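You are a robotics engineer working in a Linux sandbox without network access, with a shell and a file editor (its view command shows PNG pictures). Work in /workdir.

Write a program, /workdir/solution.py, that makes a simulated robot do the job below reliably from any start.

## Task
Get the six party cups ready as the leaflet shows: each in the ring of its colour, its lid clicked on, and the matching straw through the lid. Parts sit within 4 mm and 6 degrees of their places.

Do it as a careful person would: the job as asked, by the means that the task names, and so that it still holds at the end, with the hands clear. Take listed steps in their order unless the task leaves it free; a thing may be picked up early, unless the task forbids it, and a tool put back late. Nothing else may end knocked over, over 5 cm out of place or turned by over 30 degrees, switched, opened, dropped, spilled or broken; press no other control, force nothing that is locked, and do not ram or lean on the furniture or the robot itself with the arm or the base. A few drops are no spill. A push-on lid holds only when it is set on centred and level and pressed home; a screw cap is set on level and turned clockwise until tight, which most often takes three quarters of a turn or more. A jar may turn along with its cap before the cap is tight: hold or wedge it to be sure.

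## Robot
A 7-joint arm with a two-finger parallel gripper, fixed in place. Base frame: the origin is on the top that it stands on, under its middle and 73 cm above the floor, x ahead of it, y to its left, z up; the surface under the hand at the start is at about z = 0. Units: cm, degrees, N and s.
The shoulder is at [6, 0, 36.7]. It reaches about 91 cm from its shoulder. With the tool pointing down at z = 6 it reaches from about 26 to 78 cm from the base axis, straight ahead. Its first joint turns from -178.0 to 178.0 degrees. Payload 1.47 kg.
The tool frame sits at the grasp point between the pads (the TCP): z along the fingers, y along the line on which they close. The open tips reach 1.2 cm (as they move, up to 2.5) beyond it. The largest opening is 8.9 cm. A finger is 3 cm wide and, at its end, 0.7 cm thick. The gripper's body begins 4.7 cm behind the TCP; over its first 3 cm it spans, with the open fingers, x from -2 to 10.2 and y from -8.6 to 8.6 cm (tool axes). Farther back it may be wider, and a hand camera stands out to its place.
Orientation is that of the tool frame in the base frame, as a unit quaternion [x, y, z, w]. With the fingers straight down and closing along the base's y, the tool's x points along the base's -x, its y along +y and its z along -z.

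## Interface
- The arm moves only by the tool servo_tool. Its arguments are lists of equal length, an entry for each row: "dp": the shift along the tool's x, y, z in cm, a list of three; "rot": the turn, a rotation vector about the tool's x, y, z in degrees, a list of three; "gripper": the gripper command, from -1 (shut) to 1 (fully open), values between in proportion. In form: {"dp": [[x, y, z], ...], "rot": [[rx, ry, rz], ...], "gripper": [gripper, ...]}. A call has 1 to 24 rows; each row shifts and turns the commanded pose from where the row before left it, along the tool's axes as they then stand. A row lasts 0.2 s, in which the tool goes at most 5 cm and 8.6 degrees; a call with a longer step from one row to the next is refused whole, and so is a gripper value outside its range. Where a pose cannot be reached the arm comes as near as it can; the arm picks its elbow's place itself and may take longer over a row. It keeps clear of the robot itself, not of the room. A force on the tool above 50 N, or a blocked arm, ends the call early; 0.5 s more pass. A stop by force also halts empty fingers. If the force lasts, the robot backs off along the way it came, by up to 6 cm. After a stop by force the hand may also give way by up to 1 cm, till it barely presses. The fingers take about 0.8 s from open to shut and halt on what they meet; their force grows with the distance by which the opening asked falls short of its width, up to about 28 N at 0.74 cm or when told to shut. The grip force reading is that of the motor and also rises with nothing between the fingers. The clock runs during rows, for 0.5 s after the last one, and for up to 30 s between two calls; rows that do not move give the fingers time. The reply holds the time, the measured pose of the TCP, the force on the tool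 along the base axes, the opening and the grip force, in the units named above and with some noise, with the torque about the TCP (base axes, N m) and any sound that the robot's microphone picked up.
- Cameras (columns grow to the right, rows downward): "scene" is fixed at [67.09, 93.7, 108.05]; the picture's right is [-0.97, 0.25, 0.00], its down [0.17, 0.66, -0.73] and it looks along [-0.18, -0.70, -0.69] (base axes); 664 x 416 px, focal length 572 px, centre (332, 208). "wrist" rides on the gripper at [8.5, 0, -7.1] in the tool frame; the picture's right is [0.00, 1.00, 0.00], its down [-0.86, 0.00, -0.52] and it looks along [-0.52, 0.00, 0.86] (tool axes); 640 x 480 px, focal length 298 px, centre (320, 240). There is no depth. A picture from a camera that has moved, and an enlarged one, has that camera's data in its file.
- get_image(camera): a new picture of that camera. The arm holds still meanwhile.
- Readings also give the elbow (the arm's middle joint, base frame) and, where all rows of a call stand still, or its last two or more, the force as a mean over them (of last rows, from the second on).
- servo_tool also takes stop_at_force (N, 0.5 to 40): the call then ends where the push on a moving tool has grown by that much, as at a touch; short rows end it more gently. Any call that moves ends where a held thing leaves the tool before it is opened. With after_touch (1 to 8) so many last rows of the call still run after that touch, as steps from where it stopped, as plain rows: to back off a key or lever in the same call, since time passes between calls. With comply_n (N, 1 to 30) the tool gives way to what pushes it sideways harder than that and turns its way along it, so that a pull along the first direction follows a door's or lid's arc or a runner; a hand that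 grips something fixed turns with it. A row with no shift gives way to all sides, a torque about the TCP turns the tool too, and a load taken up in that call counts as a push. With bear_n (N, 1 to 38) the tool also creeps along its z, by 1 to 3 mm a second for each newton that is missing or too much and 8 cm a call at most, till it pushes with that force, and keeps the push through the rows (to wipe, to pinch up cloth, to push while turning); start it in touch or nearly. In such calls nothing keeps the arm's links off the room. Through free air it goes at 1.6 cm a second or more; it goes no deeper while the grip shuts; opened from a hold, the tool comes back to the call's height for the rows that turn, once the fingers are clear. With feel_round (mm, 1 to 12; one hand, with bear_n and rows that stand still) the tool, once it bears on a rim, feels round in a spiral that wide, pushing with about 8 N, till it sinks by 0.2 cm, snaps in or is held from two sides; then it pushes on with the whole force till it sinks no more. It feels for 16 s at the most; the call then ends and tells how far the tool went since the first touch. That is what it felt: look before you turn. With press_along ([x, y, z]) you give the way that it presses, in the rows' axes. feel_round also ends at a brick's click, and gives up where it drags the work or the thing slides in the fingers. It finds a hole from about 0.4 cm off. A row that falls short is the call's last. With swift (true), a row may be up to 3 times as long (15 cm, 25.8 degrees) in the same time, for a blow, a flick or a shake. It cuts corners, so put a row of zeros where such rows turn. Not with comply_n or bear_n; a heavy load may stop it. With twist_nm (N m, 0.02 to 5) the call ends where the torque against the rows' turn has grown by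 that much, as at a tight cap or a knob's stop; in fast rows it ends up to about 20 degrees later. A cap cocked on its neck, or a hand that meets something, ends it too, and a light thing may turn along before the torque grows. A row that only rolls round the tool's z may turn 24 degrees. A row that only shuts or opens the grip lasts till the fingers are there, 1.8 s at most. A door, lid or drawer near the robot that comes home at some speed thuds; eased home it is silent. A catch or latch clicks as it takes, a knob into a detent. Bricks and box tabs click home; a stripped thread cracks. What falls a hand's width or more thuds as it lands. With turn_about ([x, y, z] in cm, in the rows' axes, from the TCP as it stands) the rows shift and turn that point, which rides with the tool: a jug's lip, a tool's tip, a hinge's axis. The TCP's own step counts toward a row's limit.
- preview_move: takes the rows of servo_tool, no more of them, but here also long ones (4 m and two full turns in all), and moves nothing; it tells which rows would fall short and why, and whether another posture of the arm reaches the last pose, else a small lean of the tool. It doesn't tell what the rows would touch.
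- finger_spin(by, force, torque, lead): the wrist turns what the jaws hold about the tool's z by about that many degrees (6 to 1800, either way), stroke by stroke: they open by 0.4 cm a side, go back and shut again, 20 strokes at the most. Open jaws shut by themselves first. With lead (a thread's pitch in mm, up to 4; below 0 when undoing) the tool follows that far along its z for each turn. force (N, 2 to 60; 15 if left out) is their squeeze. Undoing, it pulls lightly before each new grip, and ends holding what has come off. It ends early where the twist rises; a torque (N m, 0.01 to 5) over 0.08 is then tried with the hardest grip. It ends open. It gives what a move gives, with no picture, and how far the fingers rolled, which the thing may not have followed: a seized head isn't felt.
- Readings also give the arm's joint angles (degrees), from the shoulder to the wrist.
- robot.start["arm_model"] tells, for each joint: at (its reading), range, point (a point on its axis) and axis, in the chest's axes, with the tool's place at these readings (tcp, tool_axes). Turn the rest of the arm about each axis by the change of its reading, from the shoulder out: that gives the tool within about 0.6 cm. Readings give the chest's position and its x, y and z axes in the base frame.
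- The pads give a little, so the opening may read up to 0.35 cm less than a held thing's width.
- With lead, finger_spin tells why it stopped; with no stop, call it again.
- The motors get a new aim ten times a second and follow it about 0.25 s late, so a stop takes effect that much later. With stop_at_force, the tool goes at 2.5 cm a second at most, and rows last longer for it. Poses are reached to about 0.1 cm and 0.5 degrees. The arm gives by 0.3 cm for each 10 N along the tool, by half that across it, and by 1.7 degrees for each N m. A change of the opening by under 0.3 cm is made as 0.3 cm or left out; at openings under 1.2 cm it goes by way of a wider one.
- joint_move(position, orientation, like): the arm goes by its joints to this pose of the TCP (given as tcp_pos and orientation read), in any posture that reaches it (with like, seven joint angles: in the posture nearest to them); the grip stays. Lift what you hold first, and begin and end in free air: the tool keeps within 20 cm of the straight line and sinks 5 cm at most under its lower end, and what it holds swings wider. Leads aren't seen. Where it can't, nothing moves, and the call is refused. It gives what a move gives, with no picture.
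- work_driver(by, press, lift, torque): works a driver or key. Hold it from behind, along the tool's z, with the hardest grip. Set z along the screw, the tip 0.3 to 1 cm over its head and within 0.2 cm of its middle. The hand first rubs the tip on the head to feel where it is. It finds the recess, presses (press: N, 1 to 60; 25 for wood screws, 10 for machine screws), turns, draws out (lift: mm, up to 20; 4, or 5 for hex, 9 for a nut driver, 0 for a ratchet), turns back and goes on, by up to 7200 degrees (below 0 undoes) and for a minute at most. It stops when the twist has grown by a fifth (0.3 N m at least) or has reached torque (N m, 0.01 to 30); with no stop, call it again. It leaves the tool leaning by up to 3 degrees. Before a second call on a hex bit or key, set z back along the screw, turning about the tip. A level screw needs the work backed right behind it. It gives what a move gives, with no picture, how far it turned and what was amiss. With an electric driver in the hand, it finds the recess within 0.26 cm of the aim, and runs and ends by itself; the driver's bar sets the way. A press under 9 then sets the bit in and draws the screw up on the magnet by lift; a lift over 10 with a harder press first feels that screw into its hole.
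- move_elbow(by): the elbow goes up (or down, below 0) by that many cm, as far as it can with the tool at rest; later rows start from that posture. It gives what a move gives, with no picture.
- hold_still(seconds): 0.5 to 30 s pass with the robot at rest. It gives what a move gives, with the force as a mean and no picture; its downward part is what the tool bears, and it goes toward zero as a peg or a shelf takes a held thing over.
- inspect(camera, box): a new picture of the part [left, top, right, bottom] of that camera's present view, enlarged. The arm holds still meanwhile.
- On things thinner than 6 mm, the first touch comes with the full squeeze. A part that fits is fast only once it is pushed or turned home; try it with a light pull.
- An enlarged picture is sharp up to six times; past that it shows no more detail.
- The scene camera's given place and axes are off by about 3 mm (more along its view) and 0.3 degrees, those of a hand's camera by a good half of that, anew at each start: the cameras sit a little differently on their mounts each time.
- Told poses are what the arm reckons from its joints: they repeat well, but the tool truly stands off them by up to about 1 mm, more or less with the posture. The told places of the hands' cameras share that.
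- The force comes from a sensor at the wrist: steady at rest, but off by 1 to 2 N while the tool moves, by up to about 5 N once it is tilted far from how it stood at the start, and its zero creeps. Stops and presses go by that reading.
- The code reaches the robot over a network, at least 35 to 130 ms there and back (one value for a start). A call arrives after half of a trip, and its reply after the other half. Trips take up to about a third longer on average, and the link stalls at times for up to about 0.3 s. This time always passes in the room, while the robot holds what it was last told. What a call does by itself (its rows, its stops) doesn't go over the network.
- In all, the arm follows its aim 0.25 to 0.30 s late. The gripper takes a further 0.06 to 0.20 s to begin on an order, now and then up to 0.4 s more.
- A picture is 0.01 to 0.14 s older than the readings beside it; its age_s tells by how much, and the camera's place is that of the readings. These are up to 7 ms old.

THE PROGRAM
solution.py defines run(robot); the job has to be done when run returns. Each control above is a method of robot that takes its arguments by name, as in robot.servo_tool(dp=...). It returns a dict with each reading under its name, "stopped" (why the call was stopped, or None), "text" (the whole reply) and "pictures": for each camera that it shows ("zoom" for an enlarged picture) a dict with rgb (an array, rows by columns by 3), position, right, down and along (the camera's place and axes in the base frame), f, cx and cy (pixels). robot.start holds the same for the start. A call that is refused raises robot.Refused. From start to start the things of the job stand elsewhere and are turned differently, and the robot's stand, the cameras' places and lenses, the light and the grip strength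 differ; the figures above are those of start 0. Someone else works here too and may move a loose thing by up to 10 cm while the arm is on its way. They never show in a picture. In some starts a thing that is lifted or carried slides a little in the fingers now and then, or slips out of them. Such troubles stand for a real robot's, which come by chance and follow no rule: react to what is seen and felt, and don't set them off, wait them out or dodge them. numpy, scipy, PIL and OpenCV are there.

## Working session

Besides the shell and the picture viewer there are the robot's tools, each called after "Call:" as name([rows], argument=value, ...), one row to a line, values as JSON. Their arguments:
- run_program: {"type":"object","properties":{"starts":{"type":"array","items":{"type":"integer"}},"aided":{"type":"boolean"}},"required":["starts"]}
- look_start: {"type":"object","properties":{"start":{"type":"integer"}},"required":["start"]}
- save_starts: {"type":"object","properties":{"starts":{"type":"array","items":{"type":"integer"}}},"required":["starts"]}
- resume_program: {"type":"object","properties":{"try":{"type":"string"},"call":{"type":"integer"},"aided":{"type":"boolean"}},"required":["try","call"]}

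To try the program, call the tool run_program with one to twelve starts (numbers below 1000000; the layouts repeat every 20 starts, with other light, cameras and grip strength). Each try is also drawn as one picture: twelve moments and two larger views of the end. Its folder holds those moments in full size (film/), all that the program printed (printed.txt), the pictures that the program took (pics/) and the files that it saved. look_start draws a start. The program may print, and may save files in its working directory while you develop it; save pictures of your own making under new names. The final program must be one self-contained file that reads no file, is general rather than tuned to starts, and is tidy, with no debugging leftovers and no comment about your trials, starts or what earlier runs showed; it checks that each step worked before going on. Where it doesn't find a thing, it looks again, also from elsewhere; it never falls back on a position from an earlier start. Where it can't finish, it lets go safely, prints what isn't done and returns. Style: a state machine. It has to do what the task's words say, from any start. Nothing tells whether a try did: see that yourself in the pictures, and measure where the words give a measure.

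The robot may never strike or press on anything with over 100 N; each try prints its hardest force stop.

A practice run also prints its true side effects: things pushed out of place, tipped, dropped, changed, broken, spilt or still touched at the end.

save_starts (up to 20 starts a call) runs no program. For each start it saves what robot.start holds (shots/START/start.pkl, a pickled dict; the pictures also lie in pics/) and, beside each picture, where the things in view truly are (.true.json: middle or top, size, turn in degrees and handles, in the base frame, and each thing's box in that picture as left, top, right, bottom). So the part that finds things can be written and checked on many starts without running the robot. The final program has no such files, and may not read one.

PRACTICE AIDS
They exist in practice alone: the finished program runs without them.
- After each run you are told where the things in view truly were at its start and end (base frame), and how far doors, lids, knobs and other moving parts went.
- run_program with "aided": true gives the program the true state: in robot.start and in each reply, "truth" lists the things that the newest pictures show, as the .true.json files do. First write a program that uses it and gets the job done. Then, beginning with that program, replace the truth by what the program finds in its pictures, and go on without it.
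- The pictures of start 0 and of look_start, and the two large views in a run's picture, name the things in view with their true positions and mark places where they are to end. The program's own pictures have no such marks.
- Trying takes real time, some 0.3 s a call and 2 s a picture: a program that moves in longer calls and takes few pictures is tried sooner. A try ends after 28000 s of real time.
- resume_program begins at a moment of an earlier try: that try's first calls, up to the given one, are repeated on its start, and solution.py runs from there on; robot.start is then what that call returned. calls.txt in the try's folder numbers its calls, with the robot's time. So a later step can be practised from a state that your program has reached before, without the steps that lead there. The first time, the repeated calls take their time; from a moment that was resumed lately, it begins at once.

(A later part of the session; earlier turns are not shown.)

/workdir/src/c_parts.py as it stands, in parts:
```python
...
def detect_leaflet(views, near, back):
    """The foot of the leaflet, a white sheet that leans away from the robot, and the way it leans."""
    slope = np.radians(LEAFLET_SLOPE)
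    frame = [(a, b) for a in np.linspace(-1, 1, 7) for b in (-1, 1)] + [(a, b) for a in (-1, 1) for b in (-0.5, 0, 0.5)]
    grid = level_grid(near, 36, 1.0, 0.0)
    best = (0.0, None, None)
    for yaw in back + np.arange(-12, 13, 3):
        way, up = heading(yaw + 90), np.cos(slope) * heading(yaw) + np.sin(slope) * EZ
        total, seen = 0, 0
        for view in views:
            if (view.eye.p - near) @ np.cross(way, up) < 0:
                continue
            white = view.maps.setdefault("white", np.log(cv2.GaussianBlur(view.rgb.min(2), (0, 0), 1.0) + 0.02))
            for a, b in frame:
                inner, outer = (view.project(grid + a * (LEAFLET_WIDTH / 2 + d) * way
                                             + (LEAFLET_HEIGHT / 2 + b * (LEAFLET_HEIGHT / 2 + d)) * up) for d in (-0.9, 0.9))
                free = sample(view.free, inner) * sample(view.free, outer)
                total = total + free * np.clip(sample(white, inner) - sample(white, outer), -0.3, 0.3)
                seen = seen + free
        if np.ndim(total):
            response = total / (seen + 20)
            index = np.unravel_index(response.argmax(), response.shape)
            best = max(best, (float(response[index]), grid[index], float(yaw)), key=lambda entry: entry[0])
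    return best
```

```bash
cd /workdir/dev && sed -i 's/np.cross(way, up) < 0:/np.cross(way, up) > 0:/' ../src/c_parts.py && python3 t3.py
```

```text
14   cups 0.3/0:0 s0.82(0.00) 0.2/0:0 s0.94(0.00) 0.4/10:12 s0.66(0.09) 0.1/0:0 s0.67(0.00) 0.3/0:0 s0.62(0.00) 0.1/0:0 s0.68(0.00) t1.0
     lids 16.1/5 s1.00 0.2/0 s0.98 0.2/0 s0.97 0.2/0 s0.97 10.1/0 s0.95 10.1/0 s0.91 3.2/1 s0.48 17.5/1 s0.43 13.8/1 s0.41 t2.0
     straws 0.2 s0.65 0.1 s0.67 0.2 s0.68 0.2 s0.82 0.3 s0.70 0.2 s0.82 t1.0
     leaflet 0.21 [ 60.41 -10.18   0.  ] 3 rel rack 7.600572960668496 33.686188945002996 t1.3 []
4    cups 0.1/12:13 s0.77(0.00) 0.2/0:0 s0.67(0.00) 0.1/13:14 s0.67(0.00) 0.2/0:0 s0.65(0.11) 0.4/0:0 s0.81(0.01) 0.1/15:16 s0.78(0.00) t0.9
     lids 0.1/1 s0.98 0.1/0 s0.98 0.1/0 s0.96 0.1/0 s0.95 11.0/1 s0.93 0.1/0 s0.93 23.8/2 s0.60 34.0/2 s0.59 23.9/0 s0.58 t1.9
     straws 10.8 s0.61 0.1 s0.72 0.4 s0.61 0.2 s0.76 0.2 s0.62 0.1 s0.71 t1.0
     leaflet 0.18 [49.47  3.72  0.  ] -9 rel rack 10.805380088043608 29.5257067959958 t1.3 []
113  cups 0.3/0:0 s0.59(0.00) 0.9/4:0 s0.57(0.00) 1.0/4:0 s0.45(0.00) 0.1/0:0 s0.68(0.00) 0.3/0:0 s0.67(0.00) 0.6/0:0 s0.72(0.00) t0.8
     lids 0.2/1 s0.98 0.2/1 s0.96 9.9/0 s0.95 0.1/0 s0.94 0.2/1 s0.93 12.8/0 s0.92 20.0/1 s0.60 38.7/1 s0.57 32.0/3 s0.56 t1.9
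     straws 0.1 s0.74 0.2 s0.53 0.5 s0.43 0.1 s0.62 0.1 s0.62 0.1 s0.62 t1.0
     leaflet 0.20 [50.05 12.6   0.  ] 6 rel rack 11.113771698826605 31.28255771375137 t1.3 []
137  cups 0.5/1:0 s0.64(0.00) 0.2/11:12 s0.69(0.00) 0.4/2:0 s0.70(0.00) 0.2/0:0 s0.81(0.16) 0.5/1:0 s0.50(0.09) 0.2/0:0 s0.63(0.00) t1.0
     lids 0.1/1 s0.93 9.9/1 s0.93 0.1/1 s0.92 0.1/1 s0.92 10.0/2 s0.91 10.1/0 s0.88 30.5/1 s0.57 30.9/2 s0.49 46.2/2 s0.43 t1.9
     straws 0.2 s0.52 0.0 s0.65 0.1 s0.52 0.2 s0.78 24.9 s0.58 0.1 s0.77 t1.0
     leaflet 0.16 [ 57.13 -13.68   0.  ] -12 rel rack 9.853323239008954 23.480258737326032 t1.3 []
158  cups 0.1/0:0 s0.83(0.00) 0.5/5:16 s0.67(0.01) 0.1/0:0 s0.68(0.00) 0.2/0:0 s0.69(0.00) 0.2/0:0 s0.84(0.00) 0.2/0:0 s0.80(0.00) t1.2
     lids 0.2/0 s0.96 0.4/1 s0.95 0.3/1 s0.95 0.3/1 s0.92 0.3/1 s0.90 0.4/0 s0.88 44.7/2 s0.66 36.1/3 s0.56 36.5/2 s0.55 t1.8
     straws 0.2 s0.81 0.3 s0.52 0.1 s0.59 0.3 s0.64 0.3 s0.57 0.2 s0.59 t0.9
     leaflet 0.19 [ 48.98 -26.98   0.  ] 3 rel rack 4.566374011766221 32.24664395966763 t1.3 [([59.0, -27.0, 13.3], -90.0)]
179  cups 0.1/0:0 s0.68(0.00) 0.2/0:0 s0.76(0.00) 0.2/10:11 s0.67(0.00) 0.2/0:0 s0.86(0.00) 0.2/0:0 s0.76(0.00) 0.2/0:0 s0.67(0.00) t1.0
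     lids 16.2/0 s1.00 14.5/6 s0.99 0.0/0 s0.98 0.1/1 s0.96 10.1/0 s0.94 0.1/0 s0.93 46.7/2 s0.66 40.8/0 s0.55 18.3/0 s0.53 t1.9
     straws 0.1 s0.71 0.1 s0.57 0.1 s0.72 0.1 s0.83 0.2 s0.74 0.2 s0.78 t1.0
     leaflet 0.20 [ 53.93 -15.57   0.  ] 6 rel rack 6.576234820159234 30.0519272463681 t1.3 []
20   cups 0.0/0:0 s0.88(0.00) 0.1/11:12 s0.70(0.00) 0.3/0:0 s0.66(0.00) 0.3/0:0 s0.69(0.00) 0.1/10:11 s0.76(0.04) 0.1/10:10 s0.68(0.00) t1.1
     lids 16.8/1 s1.00 0.2/0 s0.98 0.2/0 s0.98 0.1/0 s0.97 12.9/0 s0.96 15.2/1 s0.94 47.9/1 s0.61 30.9/1 s0.56 35.8/0 s0.45 t1.9
     straws 0.1 s0.76 25.6 s0.55 0.2 s0.71 0.1 s0.77 0.1 s0.78 0.2 s0.61 t1.1
     leaflet 0.09 [ 51.11 -24.89   0.  ] 12 rel rack 22.476032614382415 7.476200690890498 t1.3 []
42   cups 0.3/1:0 s0.65(0.00) 0.3/0:0 s0.74(0.00) 0.4/0:0 s0.62(0.00) 0.2/0:0 s0.69(0.00) 0.5/9:11 s0.70(0.00) 0.3/0:0 s0.63(0.00) t1.3
     lids 0.1/1 s0.94 0.0/2 s0.93 0.1/1 s0.92 9.4/1 s0.88 0.1/1 s0.88 10.0/1 s0.84 23.7/1 s0.54 25.4/1 s0.49 45.0/4 s0.49 t1.9
     straws 0.2 s0.71 0.3 s0.37 20.1 s0.61 0.3 s0.45 25.5 s0.33 23.0 s0.47 t1.0
     leaflet 0.19 [ 49.08 -28.51   0.  ] -9 rel rack 10.665329569670993 13.113909468402268 t1.3 []
65   cups 0.0/12:12 s0.70(0.00) 0.3/0:0 s0.70(0.00) 0.2/12:13 s0.70(0.00) 0.5/7:0 s0.83(0.00) 0.1/0:0 s0.69(0.00) 0.1/0:0 s0.70(0.00) t1.1
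     lids 16.4/1 s1.00 0.1/0 s0.98 15.0/0 s0.96 0.1/0 s0.96 10.1/0 s0.94 0.1/1 s0.93 30.2/3 s0.66 49.6/0 s0.58 19.5/1 s0.51 t2.0
     straws 0.2 s0.82 23.0 s0.48 0.3 s0.64 0.2 s0.66 0.2 s0.73 0.1 s0.57 t1.1
     leaflet 0.21 [ 47.57 -22.71   0.  ] -9 rel rack 6.934901532100444 22.630459848796498 t1.3 []
88   cups 0.2/0:0 s0.75(0.00) 0.3/0:0 s0.73(0.01) 0.1/3:0 s0.78(0.00) 0.3/14:14 s0.68(0.00) 0.3/0:0 s0.68(0.00) 0.5/10:12 s0.65(0.00) t1.0
     lids 0.2/0 s0.97 0.1/0 s0.96 9.9/1 s0.95 0.1/0 s0.94 0.1/0 s0.94 13.2/0 s0.91 15.6/0 s0.61 19.8/1 s0.44 23.3/1 s0.42 t2.1
     straws 0.1 s0.72 0.3 s0.81 0.0 s0.63 0.1 s0.78 0.0 s0.57 0.4 s0.77 t1.1
     leaflet 0.20 [63.03 -8.15  0.  ] 0 rel rack 6.276959654927807 31.231179835370636 t1.3 []
```

```bash
cd /workdir; ls -la . src dev runs; cat src/a_head.py
```

```text
.:
total 52
drwxr-xr-x  9 agent agent  4096 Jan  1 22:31 .
drwxr-xr-x 22 root  root   4096 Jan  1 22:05 ..
drwxr-xr-x  2 agent agent  4096 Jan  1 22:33 dev
drwxr-xr-x  2 agent agent  4096 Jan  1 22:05 pics
drwxr-xr-x 15 agent agent  4096 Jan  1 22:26 runs
drwxr-xr-x 22 agent agent  4096 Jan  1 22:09 shots
-rw-r--r--  1 agent agent 13967 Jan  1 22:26 solution.py
drwxr-xr-x  2 agent agent  4096 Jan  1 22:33 src
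drwxr-xr-x  3 agent agent  4096 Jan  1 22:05 start0
drwxr-xr-x  2 agent agent  4096 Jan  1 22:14 view

dev:
total 44
drwxr-xr-x 2 agent agent 4096 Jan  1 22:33 .
drwxr-xr-x 9 agent agent 4096 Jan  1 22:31 ..
-rw-r--r-- 1 agent agent 2158 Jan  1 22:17 base_x.py
-rw-r--r-- 1 agent agent 1429 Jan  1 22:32 cal.pkl
-rw-r--r-- 1 agent agent 2063 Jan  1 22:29 common.py
-rw-r--r-- 1 agent agent 1851 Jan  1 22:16 kin.py
-rw-r--r-- 1 agent agent 1727 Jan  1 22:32 load.py
-rw-r--r-- 1 agent agent  518 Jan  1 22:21 mont.py
-rw-r--r-- 1 agent agent 1014 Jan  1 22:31 t1.py
-rw-r--r-- 1 agent agent 1753 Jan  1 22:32 t2.py
-rw-r--r-- 1 agent agent 1751 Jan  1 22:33 t3.py

runs:
total 60
drwxr-xr-x 15 agent agent 4096 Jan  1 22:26 .
drwxr-xr-x  9 agent agent 4096 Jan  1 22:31 ..
drwxr-xr-x  4 agent agent 4096 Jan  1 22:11 002_start0
drwxr-xr-x  4 agent agent 4096 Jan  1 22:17 003_start0
drwxr-xr-x  4 agent agent 4096 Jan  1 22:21 004_start0
drwxr-xr-x  4 agent agent 4096 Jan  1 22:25 005_start14
drwxr-xr-x  4 agent agent 4096 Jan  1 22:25 005_start4
drwxr-xr-x  4 agent agent 4096 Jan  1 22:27 006_start113
drwxr-xr-x  4 agent agent 4096 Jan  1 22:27 006_start137
drwxr-xr-x  4 agent agent 4096 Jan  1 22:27 006_start158
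drwxr-xr-x  4 agent agent 4096 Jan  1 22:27 006_start179
drwxr-xr-x  4 agent agent 4096 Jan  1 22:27 006_start20
drwxr-xr-x  4 agent agent 4096 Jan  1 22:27 006_start42
drwxr-xr-x  4 agent agent 4096 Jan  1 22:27 006_start65
drwxr-xr-x  4 agent agent 4096 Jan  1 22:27 006_start88

src:
total 44
drwxr-xr-x 2 agent agent  4096 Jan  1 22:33 .
drwxr-xr-x 9 agent agent  4096 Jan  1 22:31 ..
-rw-r--r-- 1 agent agent  5451 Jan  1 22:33 a_head.py
-rw-r--r-- 1 agent agent 13733 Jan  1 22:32 b_view.py
-rw-r--r-- 1 agent agent 10818 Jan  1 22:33 c_parts.py
"""Party cup set: six cups into their rings, six lids clicked on, six straws through the lids.

Things are found by fitting their known shapes to pictures of the wrist camera, whose mount is
calibrated on the carrier's rings. Grasps and routes are checked against a model of the hand, the
arm and all that was seen. A state machine takes the leaflet's steps in order and checks each one.
Units: cm, degrees, N; base frame unless said otherwise.
"""
from dataclasses import dataclass

import cv2
import numpy as np
from scipy.spatial.transform import Rotation

# The set. Heights of a part are measured from its foot along its axis.
COLOURS = ("yellow", "orange", "red", "purple", "blue", "green")
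HUES = {"red": (-14, 11), "orange": (15, 33), "yellow": (40, 68),
        "green": (95, 170), "blue": (195, 235), "purple": (248, 305)}
SATURATION = {"red": 0.52, "orange": 0.62, "yellow": 0.53, "green": 0.33, "blue": 0.40, "purple": 0.30}
SLOTS = {"red": (-8.2, 4.2), "orange": (0.0, 4.2), "yellow": (8.2, 4.2),
         "green": (-8.2, -4.2), "blue": (0.0, -4.2), "purple": (8.2, -4.2)}
MAT_TOP = 0.6
CARRIER_HALF, CARRIER_TOP, CARRIER_FLOOR = (13.5, 8.8), 5.8, 2.2
RING_INNER, RING_OUTER = 2.65, 3.6
CUP_HEIGHT, CUP_RIM, CUP_FOOT, CUP_WALL = 8.5, 2.87, 2.22, 0.14
LID_RADIUS, LID_DISC, LID_HEIGHT = 3.1, 0.9, 2.25
HUB_RADIUS, CHAMFER_RADIUS, HOLE_RADIUS = 1.37, 0.67, 0.45
STRAW_LENGTH, STRAW_RADIUS, RACK_TOP = 15.0, 0.4, 4.1
LID_RESTING, LID_SEATED, STRAW_SEATED = 10.1, 9.97, 2.6
LEAFLET_WIDTH, LEAFLET_HEIGHT, LEAFLET_SLOPE = 42.0, 29.7, 60.0

# The robot.
SHOULDER = np.array([6.0, 0.0, 36.7])
FULL_GAP = 8.9
CAMERA_AT = np.array([8.467, 0.03, -7.075])
CAMERA_PITCH = 31.14

EX, EY, EZ = np.eye(3)
TOOL_DOWN = np.diag([1.0, -1.0, -1.0])


# ---------------------------------------------------------------- geometry

def unit(v):
    v = np.asarray(v, float)
    return v / np.maximum(np.linalg.norm(v, axis=-1, keepdims=True), 1e-12)


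def turn(rotvec):
    """Matrix of a rotation vector in degrees."""
    return Rotation.from_rotvec(np.asarray(rotvec, float), degrees=True).as_matrix()


def turn_of(matrix):
    return Rotation.from_matrix(matrix).as_rotvec(degrees=True)


def angle_between(a, b):
    return float(np.degrees(np.arccos(np.clip(unit(a) @ unit(b), -1, 1))))


def align(a, b):
    """The least rotation that takes direction a to direction b."""
    normal = np.cross(a, b)
    if np.linalg.norm(normal) < 1e-9:
        normal = across(a)[0]
    return turn(unit(normal) * angle_between(a, b))


def across(axis):
    """Two unit vectors square to the axis and to each other."""
    first = unit(np.cross(axis, EY if abs(axis[1]) < 0.8 else EX))
    return first, np.cross(axis, first)


def wrap(degrees):
    return (degrees + 180.0) % 360.0 - 180.0


def heading(degrees):
    return np.array([np.cos(np.radians(degrees)), np.sin(np.radians(degrees)), 0.0])


def bearing(point):
    """Direction of a point as seen from the arm's first axis."""
    return float(np.degrees(np.arctan2(point[1] - SHOULDER[1], point[0] - SHOULDER[0])))


def reach(point):
    return float(np.hypot(point[0] - SHOULDER[0], point[1] - SHOULDER[1]))


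def apart(a, b):
    """Distance seen from above."""
    return float(np.hypot(a[0] - b[0], a[1] - b[1]))


def tool_axes(yaw, lean=0.0, roll=0.0):
    """Fingers down and the camera on the side of yaw; lean swings the fingers to that side."""
    angles = np.stack(np.broadcast_arrays(yaw, roll, -np.asarray(lean)), -1)
    return Rotation.from_euler("ZXY", angles, degrees=True).as_matrix() @ TOOL_DOWN


def tip_reach(gap):
    """How far the finger tips lie beyond the TCP; the fingers swing on 5.5 cm links."""
    return np.sqrt(5.5 ** 2 - (gap / 2 - 0.9) ** 2) - 3.0


CAMERA_AXES = turn(-CAMERA_PITCH * EY) @ np.array([EY, -EX, EZ]).T


@dataclass
class Pose:
    p: np.ndarray
    R: np.ndarray

    def to_base(self, points):
        return np.asarray(points) @ self.R.T + self.p

    def to_local(self, points):
        return (np.asarray(points) - self.p) @ self.R

    def moved(self, shift):
        return Pose(self.p + shift, self.R)

    def backed(self, distance):
        return self.moved(-distance * self.R[:, 2])


@dataclass
class Part:
    """A cup, lid or straw: the middle of its foot, its axis, and how well a picture bore it out."""
    kind: str
    colour: str
    foot: np.ndarray
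    axis: np.ndarray
    score: float = 0.0

    def at(self, height):
        return self.foot + np.multiply.outer(height, self.axis)

    @property
    def length(self):
        return {"cup": CUP_HEIGHT, "lid": LID_HEIGHT, "straw": STRAW_LENGTH}[self.kind]

    @property
    def middle(self):
        return self.at(self.length / 2)

    @property
    def top(self):
        return self.at(self.length)

    @property
    def tilt(self):
        return angle_between(self.axis, EZ)

    def placed(self, foot, axis):
        return Part(self.kind, self.colour, np.asarray(foot, float), unit(axis), self.score)

    def seen_from(self, pose):
        return self.placed(pose.to_local(self.foot), self.axis @ pose.R)

    def carried_by(self, pose):
        return self.placed(pose.to_base(self.foot), pose.R @ self.axis)


@dataclass
class Carrier:
    centre: np.ndarray
    yaw: float
    score: float = 0.0

    def slot(self, colour, z=CARRIER_TOP):
        x, y = SLOTS[colour]
        return np.r_[self.centre[:2], z] + x * heading(self.yaw) + y * heading(self.yaw + 90)
```

```bash
cd /workdir; cat src/b_view.py
```

```text
# ---------------------------------------------------------------- pictures

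def ramp(x, low, high):
    return np.clip((x - low) / (high - low), 0, 1)


def sample(image, uv, outside=0.0):
    """Bilinear values of an image at picture coordinates of any shape."""
    flat = np.nan_to_num(uv.reshape(-1, 2) - 0.5).clip(-1e4, 1e4).astype(np.float32)
    count = len(flat)
    grid = np.zeros((max(-(-count // 1024), 1) * 1024, 2), np.float32)
    grid[:count] = flat
    values = cv2.remap(image, grid.reshape(-1, 1024, 2), None, cv2.INTER_LINEAR,
                       borderMode=cv2.BORDER_CONSTANT, borderValue=outside)
    return values.reshape(-1, *image.shape[2:])[:count].reshape(uv.shape[:-1] + image.shape[2:])


def box_corners(xs, ys, zs):
    return np.array([[x, y, z] for x in xs for y in ys for z in zs], float)


def hand_hulls(gap):
    """Convex pieces of the hand that the wrist camera can see, in the tool frame."""
    tip, half = tip_reach(gap), gap / 2
    pieces = [box_corners((-2, 2.1), (-5.2, 5.2), (-6.5, -4.6))]
    for side in (1, -1):
        pad = box_corners((-1.55, 1.55), (side * half, side * (half + 0.8)), (tip - 4.0, tip))
        joint = box_corners((-1.6, 1.6), (side * half, side * (half + 2.1)), (tip - 5.4, tip - 3.7))
        links = box_corners((-1.6, 1.6), (side * min(half, 1.3), side * (half + 4.0)), (-6.5, tip - 6.0))
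        pieces += [np.vstack([pad, joint[joint[:, 2] > tip - 4] * [0.6, 1, 1]]), np.vstack([joint, links])]
    return pieces


class Camera:
    """What is learnt about the wrist camera: its colour cast and how it sits on its mount."""

    def __init__(self):
        self.gains = np.ones(3, np.float32)
        self.mount = np.zeros(6)

    def balance(self, pictures):
        """Find the greys, as the cluster of colours nearest to neutral, and make them neutral."""
        pixels = np.vstack([p["rgb"][::4, ::4].reshape(-1, 3) for p in pictures]).astype(float)
        pixels = pixels[(pixels.min(1) > 45) & (pixels.max(1) < 250)]
        tint = np.log(pixels[:, [0, 2]] / pixels[:, [1]])
        grey = np.zeros(2)
        for radius in (0.26, 0.22, 0.18, 0.14, 0.12, 0.12):
            near = np.linalg.norm(tint - grey, axis=1) < radius
            if near.any():
                grey = tint[near].mean(0)
        self.gains = np.exp([-grey[0], 0.0, -grey[1]]).astype(np.float32)


class View:
    """A wrist picture with its camera's pose, the tool's pose and a mask of what the hand hides."""

    def __init__(self, picture, gap, camera):
        self.picture = picture
        self.f, self.centre = picture["f"], np.array([picture["cx"], picture["cy"]])
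        told = np.column_stack([picture[k] for k in ("right", "down", "along")])
        self.told = Pose(np.asarray(picture["position"], float), Rotation.from_matrix(told).as_matrix())
        axes = self.told.R @ CAMERA_AXES.T
        self.tool = Pose(self.told.p - axes @ CAMERA_AT, axes)
        self.remount(camera.mount)
        self.rgb = picture["rgb"].astype(np.float32) * camera.gains / 255
        self.tone = np.sqrt(cv2.GaussianBlur(self.rgb, (0, 0), 0.7))
        self.hsv = cv2.cvtColor(cv2.GaussianBlur(self.rgb, (0, 0), 0.8), cv2.COLOR_RGB2HSV)
        self.maps = {}
        hand = self.outline([self.tool.to_base(hull) for hull in hand_hulls(gap)])
        margin = 2 * int(self.f / 100) + 1
        self.free = 1 - cv2.dilate(hand, np.ones((margin, margin), np.uint8)).astype(np.float32)

    def remount(self, mount):
        self.eye = Pose(self.told.to_base(mount[:3]), self.told.R @ turn(mount[3:]))

    def project(self, points):
        local = self.eye.to_local(points)
        return self.centre + self.f * local[..., :2] / np.maximum(local[..., 2:], 0.5)

    def ray(self, uv):
        return self.eye.R @ np.r_[(np.asarray(uv) - self.centre) / self.f, 1.0]

    def on_level(self, uv, z):
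        """The point at height z that shows at these picture coordinates."""
        ray = self.ray(uv)
        return self.eye.p + ray * (z - self.eye.p[2]) / min(ray[2], -1e-3)

    def scale(self, point):
        """Pixels per cm at a point."""
        return self.f / max(self.eye.to_local(point)[2], 0.5)

    def sees(self, points):
        return sample(self.free, self.project(points)) > 0.99

    def outline(self, hulls):
        """A mask of the convex hulls of some sets of points."""
        mask = np.zeros(self.rgb.shape[:2], np.uint8)
        for hull in hulls:
            uv = np.int32((self.project(hull).clip(-4000, 4000) - 0.5) * 8)
            cv2.fillConvexPoly(mask, cv2.convexHull(uv), 1, shift=3)
        return mask

    def shade(self, name):
        """How surely each pixel has one of the set's colours, or is "grey", from 0 to 1."""
        if name not in self.maps:
            hue, saturation, value = cv2.split(self.hsv)
            if name == "grey":
                shade = 1 - ramp(saturation, 0.22, 0.34)
            else:
                low, high = HUES[name]
                off = np.abs(wrap(hue - (low + high) / 2)) - (high - low) / 2
                shade = (1 - ramp(off, -2, 3)) * ramp(saturation, SATURATION[name] - 0.06, SATURATION[name] + 0.06)
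            self.maps[name] = (shade * ramp(value, 0.03, 0.06)).astype(np.float32)
        return self.maps[name]


def level_grid(centre, half, step, z):
    """Points of a level square; rows run along y and columns along x."""
    ticks = np.arange(-half, half + step / 2, step)
    x, y = np.meshgrid(centre[0] + ticks, centre[1] + ticks)
    return np.stack([x, y, np.full_like(x, z)], -1)


def annulus(inner, outer, step):
    ticks = np.arange(-round(outer / step), round(outer / step) + 1) * step
    radius = np.hypot(*np.meshgrid(ticks, ticks))
    kernel = ((radius >= inner) & (radius <= outer)).astype(np.float32)
    return kernel / kernel.sum()


def convolve(image, kernel):
    return cv2.filter2D(image, -1, kernel, borderType=cv2.BORDER_CONSTANT)


# ---------------------------------------------------------------- fitting shapes to edges

@dataclass
class Edge:
    """Points on one edge of a shape, with the direction in which each leads off the shape."""
    points: np.ndarray
    along: np.ndarray
    off: np.ndarray
    shown: np.ndarray
    inside: str = None
    outside_differs: bool = False
    contrast: float = 0.06


def circle(centre, axis, radius, count):
    """Points of a circle with their tangents and outward directions."""
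    first, second = across(axis)
    angles = np.arange(count)[:, None] * 2 * np.pi / count
    radial = np.cos(angles) * first + np.sin(angles) * second
    return centre + radius * radial, np.cross(axis, radial), radial


def find_edge(view, edge, span):
    """Search across an edge for the step in the picture: its place, the way across and a weight."""
    uv = view.project(edge.points)
    along = unit(view.project(edge.points + 0.02 * edge.along) - uv)
    normal = along[:, ::-1] * [1, -1]
    normal *= np.where(np.sum(normal * (view.project(edge.points + 0.02 * edge.off) - uv), 1) < 0, -1, 1)[:, None]
    offsets = np.arange(-span - 3, span + 3.1, 0.5)
    probes = uv[:, None] + offsets[:, None] * normal[:, None]
    tone = sum(sample(view.tone, probes + side * along[:, None]) for side in (-1, 0, 1)) / 3
    step = np.linalg.norm(tone[:, 8:-4] - tone[:, 4:-8], axis=2)
    gate = np.ones_like(step)
    if edge.inside:
        shade = sample(view.shade(edge.inside), probes)
        gate *= np.maximum(shade[:, 2:-10], shade[:, :-12])
        if edge.outside_differs:
            gate *= 1 - 0.85 * np.minimum(shade[:, 10:-2], shade[:, 12:])
    offsets = offsets[6:-6]
    rows = np.arange(len(uv))
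    peaks = (step[:, 1:-1] >= step[:, :-2]) & (step[:, 1:-1] > step[:, 2:])
    merit = peaks * (np.sqrt(step) * gate * (1 - 0.5 * (offsets / span) ** 2))[:, 1:-1]
    best = merit.argmax(1) + 1
    left, middle, right = (step[rows, best + k] for k in (-1, 0, 1))
    offset = offsets[best] + 0.25 * (right - left) / np.maximum(2 * middle - left - right, 1e-6)
    usable = edge.shown & (sample(view.free, probes[:, [4, -5]]).min(1) > 0.99)
    weight = usable * peaks[rows, best - 1] * gate[rows, best] * ramp(middle / edge.contrast, 0.25, 1.0)
    return uv + offset.clip(-span, span)[:, None] * normal, normal, weight, usable


def fit_edges(views, shape, start, spread, spans, visible=None, pixel=0.5):
    """Fit shape(x, view), a list of edges, to pictures, with a prior of this spread round start.

    Returns x and the share of the visible edge points that the pictures bear out.
    """
    start, spread = np.asarray(start, float), np.asarray(spread, float)
    x = start.copy()

    def misses(at, found):
        gaps = []
        for view, (targets, normals) in zip(views, found):
            points = np.vstack([edge.points for edge in shape(at, view)])
            gaps.append(np.sum((view.project(points) - targets) * normals, 1))
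        return np.concatenate(gaps)

    for span in spans:
        hits = [[np.concatenate(column) for column in zip(*(find_edge(view, e, span) for e in (visible or shape)(x, view)))]
                for view in views]
        found = [hit[:2] for hit in hits]
        weight, usable = (np.concatenate([hit[k] for hit in hits]) for k in (2, 3))
        miss = misses(x, found)
        slopes = np.column_stack([(misses(x + 1e-3 * e, found) - miss) / 1e-3 for e in np.eye(len(x))])
        change = np.zeros(len(x))
        for width in np.geomspace(span / 2, max(span / 6, pixel), 5):
            w = weight / (1 + ((miss + slopes @ change) / width) ** 2) ** 2 / max(span / 3, 2 * pixel) ** 2
            normal = slopes.T @ (w[:, None] * slopes) + np.diag(spread ** -2.0)
            change = -np.linalg.solve(normal, slopes.T @ (w * miss) + (x - start) / spread ** 2)
        x = x + change
    borne = weight * (np.abs(miss + slopes @ change) < 2.5 * pixel)
    return x, float(borne.sum() / max(usable.sum(), 0.25 * len(usable), 1))


def hidden_by(view, points, parts):
    """Which points lie behind one of these cups or lids, as the camera sees them."""
    hidden = np.zeros(len(points), bool)
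    lines = points - view.eye.p
    for part in parts:
        low, high = {"cup": (CUP_FOOT, CUP_RIM), "lid": (LID_RADIUS, LID_RADIUS),
                     "straw": (STRAW_RADIUS, STRAW_RADIUS)}[part.kind]
        length = LID_DISC if part.kind == "lid" else part.length
        for share in np.linspace(0, 1, {"cup": 9, "lid": 2, "straw": 30}[part.kind]):
            centre = part.at(share * length) - view.eye.p
            facing = lines @ part.axis
            way = (centre @ part.axis) / np.where(np.abs(facing) < 1e-6, 1e-6, facing)
            off = np.linalg.norm(way[:, None] * lines - centre, axis=1)
            hidden |= (way > 0) & (way < 0.995) & (off < low + share * (high - low) + 0.15)
    return hidden


# ---------------------------------------------------------------- the carrier

def ring_edges(carrier, view, parts):
    edges = []
    for colour in COLOURS:
        centre = carrier.slot(colour)
        filled = any(part.kind == "cup" and apart(part.foot, centre) < 1 for part in parts)
        for radius, sense in ((RING_OUTER, 1), (RING_INNER, -1))[:1 if filled else 2]:
            points, along, radial = circle(centre, EZ, radius, 36)
            edges.append(Edge(points, along, sense * radial, ~hidden_by(view, points, parts), colour, True, 0.08))
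    return edges


def fit_carrier(views, guess, parts=(), spans=(6, 3, 2)):
    """Refine the carrier's pose; parts may hide it, and those that stand in it move with it."""
    def at(x):
        return Carrier(x[:2], x[2])

    def shape(x, view):
        return ring_edges(at(x), view, parts)

    x, score = fit_edges(views, shape, np.r_[guess.centre[:2], guess.yaw], (2, 2, 10), spans)
    return Carrier(x[:2], x[2], score)


def search_carrier(views, centre, half, step=0.5):
    """The pose at which the pattern of coloured rings shows best in the pictures."""
    grid = level_grid(centre, half, step, CARRIER_TOP)
    band, beyond = annulus(RING_INNER + 0.1, RING_OUTER - 0.1, step), annulus(RING_OUTER + 0.3, RING_OUTER + 1.1, step)
    uvs = [view.project(grid) for view in views]
    frees = [sample(view.free, uv) * ramp(view.eye.p[2] / np.linalg.norm(grid - view.eye.p, axis=2), 0.45, 0.7)
             for view, uv in zip(views, uvs)]
    seen = sum(frees)
    rings = {}
    for colour in COLOURS:
        shade = sum(sample(view.shade(colour), uv) * free for view, uv, free in zip(views, uvs, frees))
        shade = (shade / np.maximum(seen, 0.5)).astype(np.float32)
        rings[colour] = np.sqrt(np.maximum(convolve(shade, band) - convolve(shade, beyond), 0))
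    best = Carrier(np.asarray(centre[:2], float), 0.0)
    for yaw in range(-180, 180, 3):
        total = 0
        for colour in COLOURS:
            shift = Carrier(np.zeros(2), yaw).slot(colour)[:2] / step
            total = total + cv2.warpAffine(rings[colour], np.float32([[1, 0, -shift[0]], [0, 1, -shift[1]]]), grid.shape[:2])
        peak = np.unravel_index(total.argmax(), total.shape)
        if total[peak] / 6 > best.score:
            best = Carrier(grid[peak][:2], float(yaw), float(total[peak] / 6))
    return best


def calibrate(views, carrier, camera):
    """Find the camera's mount from pictures of the rings taken from several sides."""
    def shape(x, view):
        view.remount(x[3:])
        return ring_edges(Carrier(x[:2], x[2]), view, ())

    start = np.r_[carrier.centre[:2], carrier.yaw, np.zeros(6)]
    x, score = fit_edges(views, shape, start, (2, 2, 10) + (0.2,) * 3 + (0.25,) * 3, (8, 6, 4, 2, 2))
    for view in views:
        view.remount(x[3:])
    if score > 0.6:
        camera.mount = x[3:]
    return Carrier(x[:2], x[2], score)
```

```bash
cd /workdir; cat src/c_parts.py
```

```text
# ---------------------------------------------------------------- cups, lids and straws

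def cone_edges(view, part, low, high, count, colour, contrast):
    """Edges of a cone between two (height, radius) pairs: the two sides, then per end its outline
    and the arc that crosses the cone itself."""
    (h0, r0), (h1, r1) = low, high
    slope = (r1 - r0) / (h1 - h0)
    eye = view.eye.p - part.foot
    eye_height = eye @ part.axis
    toward = eye - eye_height * part.axis
    cosine = (r0 + slope * (eye_height - h0)) / max(np.linalg.norm(toward), 1e-6)
    toward = unit(toward)
    sideways = np.cross(part.axis, toward)
    shares = np.linspace(0.06, 0.94, max(int((h1 - h0) * 2), 3))
    edges = []
    for side in (1, -1):
        c = np.clip(cosine, -1, 1)
        radial = c * toward + side * np.sqrt(1 - c * c) * sideways
        points = part.at(h0 + shares * (h1 - h0)) + np.outer(r0 + shares * (r1 - r0), radial)
        every = np.ones((len(points), 1))
        edges.append(Edge(points, every * (part.axis + slope * radial), every * radial,
                          np.full(len(points), abs(cosine) < 0.97), colour, True, contrast))
    for (height, radius), end in ((low, -1), (high, 1)):
        points, along, radial = circle(part.at(height), part.axis, radius, count)
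        front = radial @ toward > cosine
        faced = end * (eye_height - height) > 0
        off = radial if faced else np.tile(end * part.axis, (count, 1))
        edges.append(Edge(points, along, off, front != faced, colour, True, contrast))
        edges.append(Edge(points, along, radial, front & faced, colour, False, contrast))
    return edges


def part_edges(view, part):
    if part.kind == "straw":
        return cone_edges(view, part, (0, STRAW_RADIUS), (STRAW_LENGTH, STRAW_RADIUS), 16, part.colour, 0.06)
    from_above = unit(view.eye.p - part.top) @ part.axis
    if part.kind == "cup":
        edges = cone_edges(view, part, (0, CUP_FOOT), (CUP_HEIGHT, CUP_RIM), 48, part.colour, 0.06)
        points, along, radial = circle(part.top, part.axis, CUP_RIM - CUP_WALL, 48)
        edges[-1] = Edge(points, along, -radial, np.full(48, from_above > 0.1), part.colour, False, 0.06)
        edges[-2].shown &= view.scale(part.top) > 20 or from_above <= 0.1
        return edges
    edges = cone_edges(view, part, (0, LID_RADIUS), (LID_DISC, LID_RADIUS), 48, None, 0.03)
    hub = cone_edges(view, part, (LID_DISC, HUB_RADIUS), (LID_HEIGHT, HUB_RADIUS), 24, None, 0.02)
    for edge in hub:
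        edge.shown &= from_above > 0
    fine = view.scale(part.top) > 20
    for depth, radius, shown in ((0.0, CHAMFER_RADIUS, fine and from_above > 0.2), (0.18, HOLE_RADIUS, from_above > 0.6)):
        points, along, radial = circle(part.at(LID_HEIGHT - depth), part.axis, radius, 20)
        hub.append(Edge(points, along, radial, np.full(20, shown), None, False, 0.03))
    return edges + hub


def part_hull(part):
    low, high, length = {"cup": (CUP_FOOT, CUP_RIM, CUP_HEIGHT), "lid": (LID_RADIUS, LID_RADIUS, LID_DISC),
                         "straw": (STRAW_RADIUS, STRAW_RADIUS, STRAW_LENGTH)}[part.kind]
    return np.vstack([circle(part.foot, part.axis, low, 24)[0], circle(part.at(length), part.axis, high, 24)[0]])


def fit_part(views, guess, spread, tilt, spans, pivot=None, frame=np.eye(3), others=(), floor=None):
    """Refine a part's pose.

    Its point at the height pivot may shift by about spread along the frame's axes, and its axis may
    swing by about tilt. Other parts may hide it, and so does all that lies under the height floor.
    """
    pivot = guess.length / 2 if pivot is None else pivot
    swings = np.array(across(guess.axis))

    def at(x):
        axis = unit(guess.axis + np.radians(x[3:]) @ swings)
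        return guess.placed(guess.at(pivot) + frame @ x[:3] - pivot * axis, axis)

    def shape(x, view):
        return part_edges(view, at(x))

    def visible(x, view):
        edges = shape(x, view)
        for edge in edges:
            if floor is not None:
                edge.shown = edge.shown & (edge.points[:, 2] > floor)
            if others:
                edge.shown = edge.shown & ~hidden_by(view, edge.points, others)
        return edges

    x, score = fit_edges(views, shape, np.zeros(5), np.r_[np.broadcast_to(spread, 3), tilt, tilt], spans, visible=visible)
    part = at(x)
    part.score = score
    return part


def peaks(response, least, spacing, most):
    """Indices of the highest separate peaks of a map."""
    size = 2 * int(spacing) + 1
    top = (response >= cv2.dilate(response, np.ones((size, size), np.uint8))) & (response > least)
    return sorted(zip(*np.nonzero(top)), key=lambda index: -response[index])[:most]


def disc_kernel(radius):
    size = 2 * max(int(round(radius)), 1) + 1
    return cv2.getStructuringElement(cv2.MORPH_ELLIPSE, (size, size))


def distinct(parts, spacing):
    """The best of each group of fits that lie at one place."""
    kept = []
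    for part in sorted(parts, key=lambda part: -part.score):
        if all(np.linalg.norm(part.middle - other.middle) > spacing for other in kept):
            kept.append(part)
    return kept


def colour_fill(view, part, others=()):
    """The share of a part's visible outline that has its colour."""
    inside = view.outline([part_hull(part)]) * view.free
    for colour in COLOURS:
        if colour != part.colour:
            inside = inside * (1 - view.shade(colour))
    return float((inside * view.shade(part.colour)).sum() / max(inside.sum(), 1))


def detect_cups(view, colour, ignore=None):
    """Cups of a colour that stand on the table."""
    mask = np.uint8(view.shade(colour) * view.free > 0.5)
    if ignore is not None:
        mask &= 1 - ignore
    pixels = view.f / view.eye.p[2]
    mask = cv2.morphologyEx(mask, cv2.MORPH_CLOSE, disc_kernel(0.15 * pixels))
    mask = cv2.morphologyEx(mask, cv2.MORPH_OPEN, disc_kernel(0.35 * pixels))
    cups = []
    for contour in cv2.findContours(mask, cv2.RETR_EXTERNAL, cv2.CHAIN_APPROX_SIMPLE)[0]:
        moments = cv2.moments(cv2.convexHull(contour))
        if moments["m00"] < 60:
            continue
        centroid = np.array([moments["m10"], moments["m01"]]) / moments["m00"] + 0.5
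        middle = view.on_level(centroid, 5.6)
        scale = view.scale(middle)
        if reach(middle) > 105 or not 12 < moments["m00"] / scale ** 2 < 90:
            continue
        guess = Part("cup", colour, np.r_[middle[:2], 0.5], EZ)
        cup = fit_part([view], guess, (1.5, 1.5, 0.15), 8, np.maximum(np.array([1.3, 0.8, 0.4, 0.2, 0]) * scale, 2))
        cup.score *= float(ramp(colour_fill(view, cup), 0.4, 0.75))
        cups.append(cup)
    return cups


def lid_response(view, grid, step):
    """How much the picture looks like a white disc with a dark hole at each point of a level grid."""
    white = np.log(cv2.GaussianBlur(view.rgb.min(2), (0, 0), 0.8) + 0.02)
    uv = view.project(grid)
    free = sample(view.free, uv)
    level = sample(white, uv) * free

    def mean(inner, outer):
        kernel = annulus(inner, outer, step)
        return convolve(level, kernel) / np.maximum(convolve(free, kernel), 0.05)

    disc = mean(2.0, 2.9)
    hole = sample(white, view.project(grid + (LID_HEIGHT - LID_DISC - 0.15) * EZ))
    hole = cv2.erode(hole, np.ones((3, 3), np.uint8))
    grey = convolve(sample(view.shade("grey"), uv), annulus(0, 2.8, step))
    return (np.clip(disc - mean(3.3, 4.0), 0, 0.6) * np.clip(disc - hole + 0.1, 0, 0.6) * ramp(grey, 0.5, 0.8)
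            * (convolve(free, annulus(0, 3.4, step)) > 0.75)).astype(np.float32)


def detect_lids(view, centre, half, foot=MAT_TOP, others=(), most=9):
    """Lids that lie right side up at about this height, in a square round a point."""
    step = 0.3
    grid = level_grid(centre, half + 4, step, foot + LID_DISC)
    lids = []
    for index in peaks(lid_response(view, grid, step), 0.03, 2 / step, most):
        guess = Part("lid", None, np.r_[grid[index][:2], foot], EZ)
        if unit(view.eye.p - guess.foot)[2] > 0.6:
            spans = np.maximum(np.array([0.45, 0.3, 0, 0]) * view.scale(guess.foot), 2)
            lids.append(fit_part([view], guess, (0.6, 0.6, 0.1), 4, spans, others=others))
    return lids


def detect_straws(views, colour, centre, half, foot=MAT_TOP, floor=RACK_TOP, step=0.25):
    """The place where a straw of this colour most likely stands upright, in a square round a point."""
    grid = level_grid(centre, half, step, 0.0)
    top = foot + STRAW_LENGTH
    heights = np.linspace(floor + 0.4, top - 0.2, 10)
    hits, seen = 0, 0
    for view in views:
        pixels = view.f / max(view.eye.p[2] - top, 10)
        shade = view.shade(colour)
        thin = cv2.dilate(shade - cv2.morphologyEx(shade, cv2.MORPH_OPEN, disc_kernel(0.8 * pixels)), disc_kernel(1))
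        for z, weight in [(z, 1.0) for z in heights] + [(top + 1.6, -0.7), (floor - 1.8, -0.7)]:
            uv = view.project(grid + z * EZ)
            free = sample(view.free, uv)
            hits = hits + weight * free * sample(thin, uv)
            seen = seen + max(weight, 0) * free
    response = cv2.GaussianBlur((hits / (seen + 3)).astype(np.float32), (0, 0), 0.7)
    index = np.unravel_index(response.argmax(), response.shape)
    return Part("straw", colour, grid[index] + foot * EZ, EZ, float(response[index]))


def detect_leaflet(views, near, back):
    """The foot of the leaflet, a white sheet that leans away from the robot, and the way it leans."""
    slope = np.radians(LEAFLET_SLOPE)
    frame = [(a, b) for a in np.linspace(-1, 1, 7) for b in (-1, 1)] + [(a, b) for a in (-1, 1) for b in (-0.5, 0, 0.5)]
    grid = level_grid(near, 36, 1.0, 0.0)
    best = (0.0, None, None)
    for yaw in back + np.arange(-12, 13, 3):
        way, up = heading(yaw + 90), np.cos(slope) * heading(yaw) + np.sin(slope) * EZ
        total, seen = 0, 0
        for view in views:
            if (view.eye.p - near) @ np.cross(way, up) > 0:
                continue
            white = view.maps.setdefault("white", np.log(cv2.GaussianBlur(view.rgb.min(2), (0, 0), 1.0) + 0.02))
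            for a, b in frame:
                inner, outer = (view.project(grid + a * (LEAFLET_WIDTH / 2 + d) * way
                                             + (LEAFLET_HEIGHT / 2 + b * (LEAFLET_HEIGHT / 2 + d)) * up) for d in (-0.9, 0.9))
                free = sample(view.free, inner) * sample(view.free, outer)
                total = total + free * np.clip(sample(white, inner) - sample(white, outer), -0.3, 0.3)
                seen = seen + free
        if np.ndim(total):
            response = total / (seen + 20)
            index = np.unravel_index(response.argmax(), response.shape)
            best = max(best, (float(response[index]), grid[index], float(yaw)), key=lambda entry: entry[0])
    return best
```

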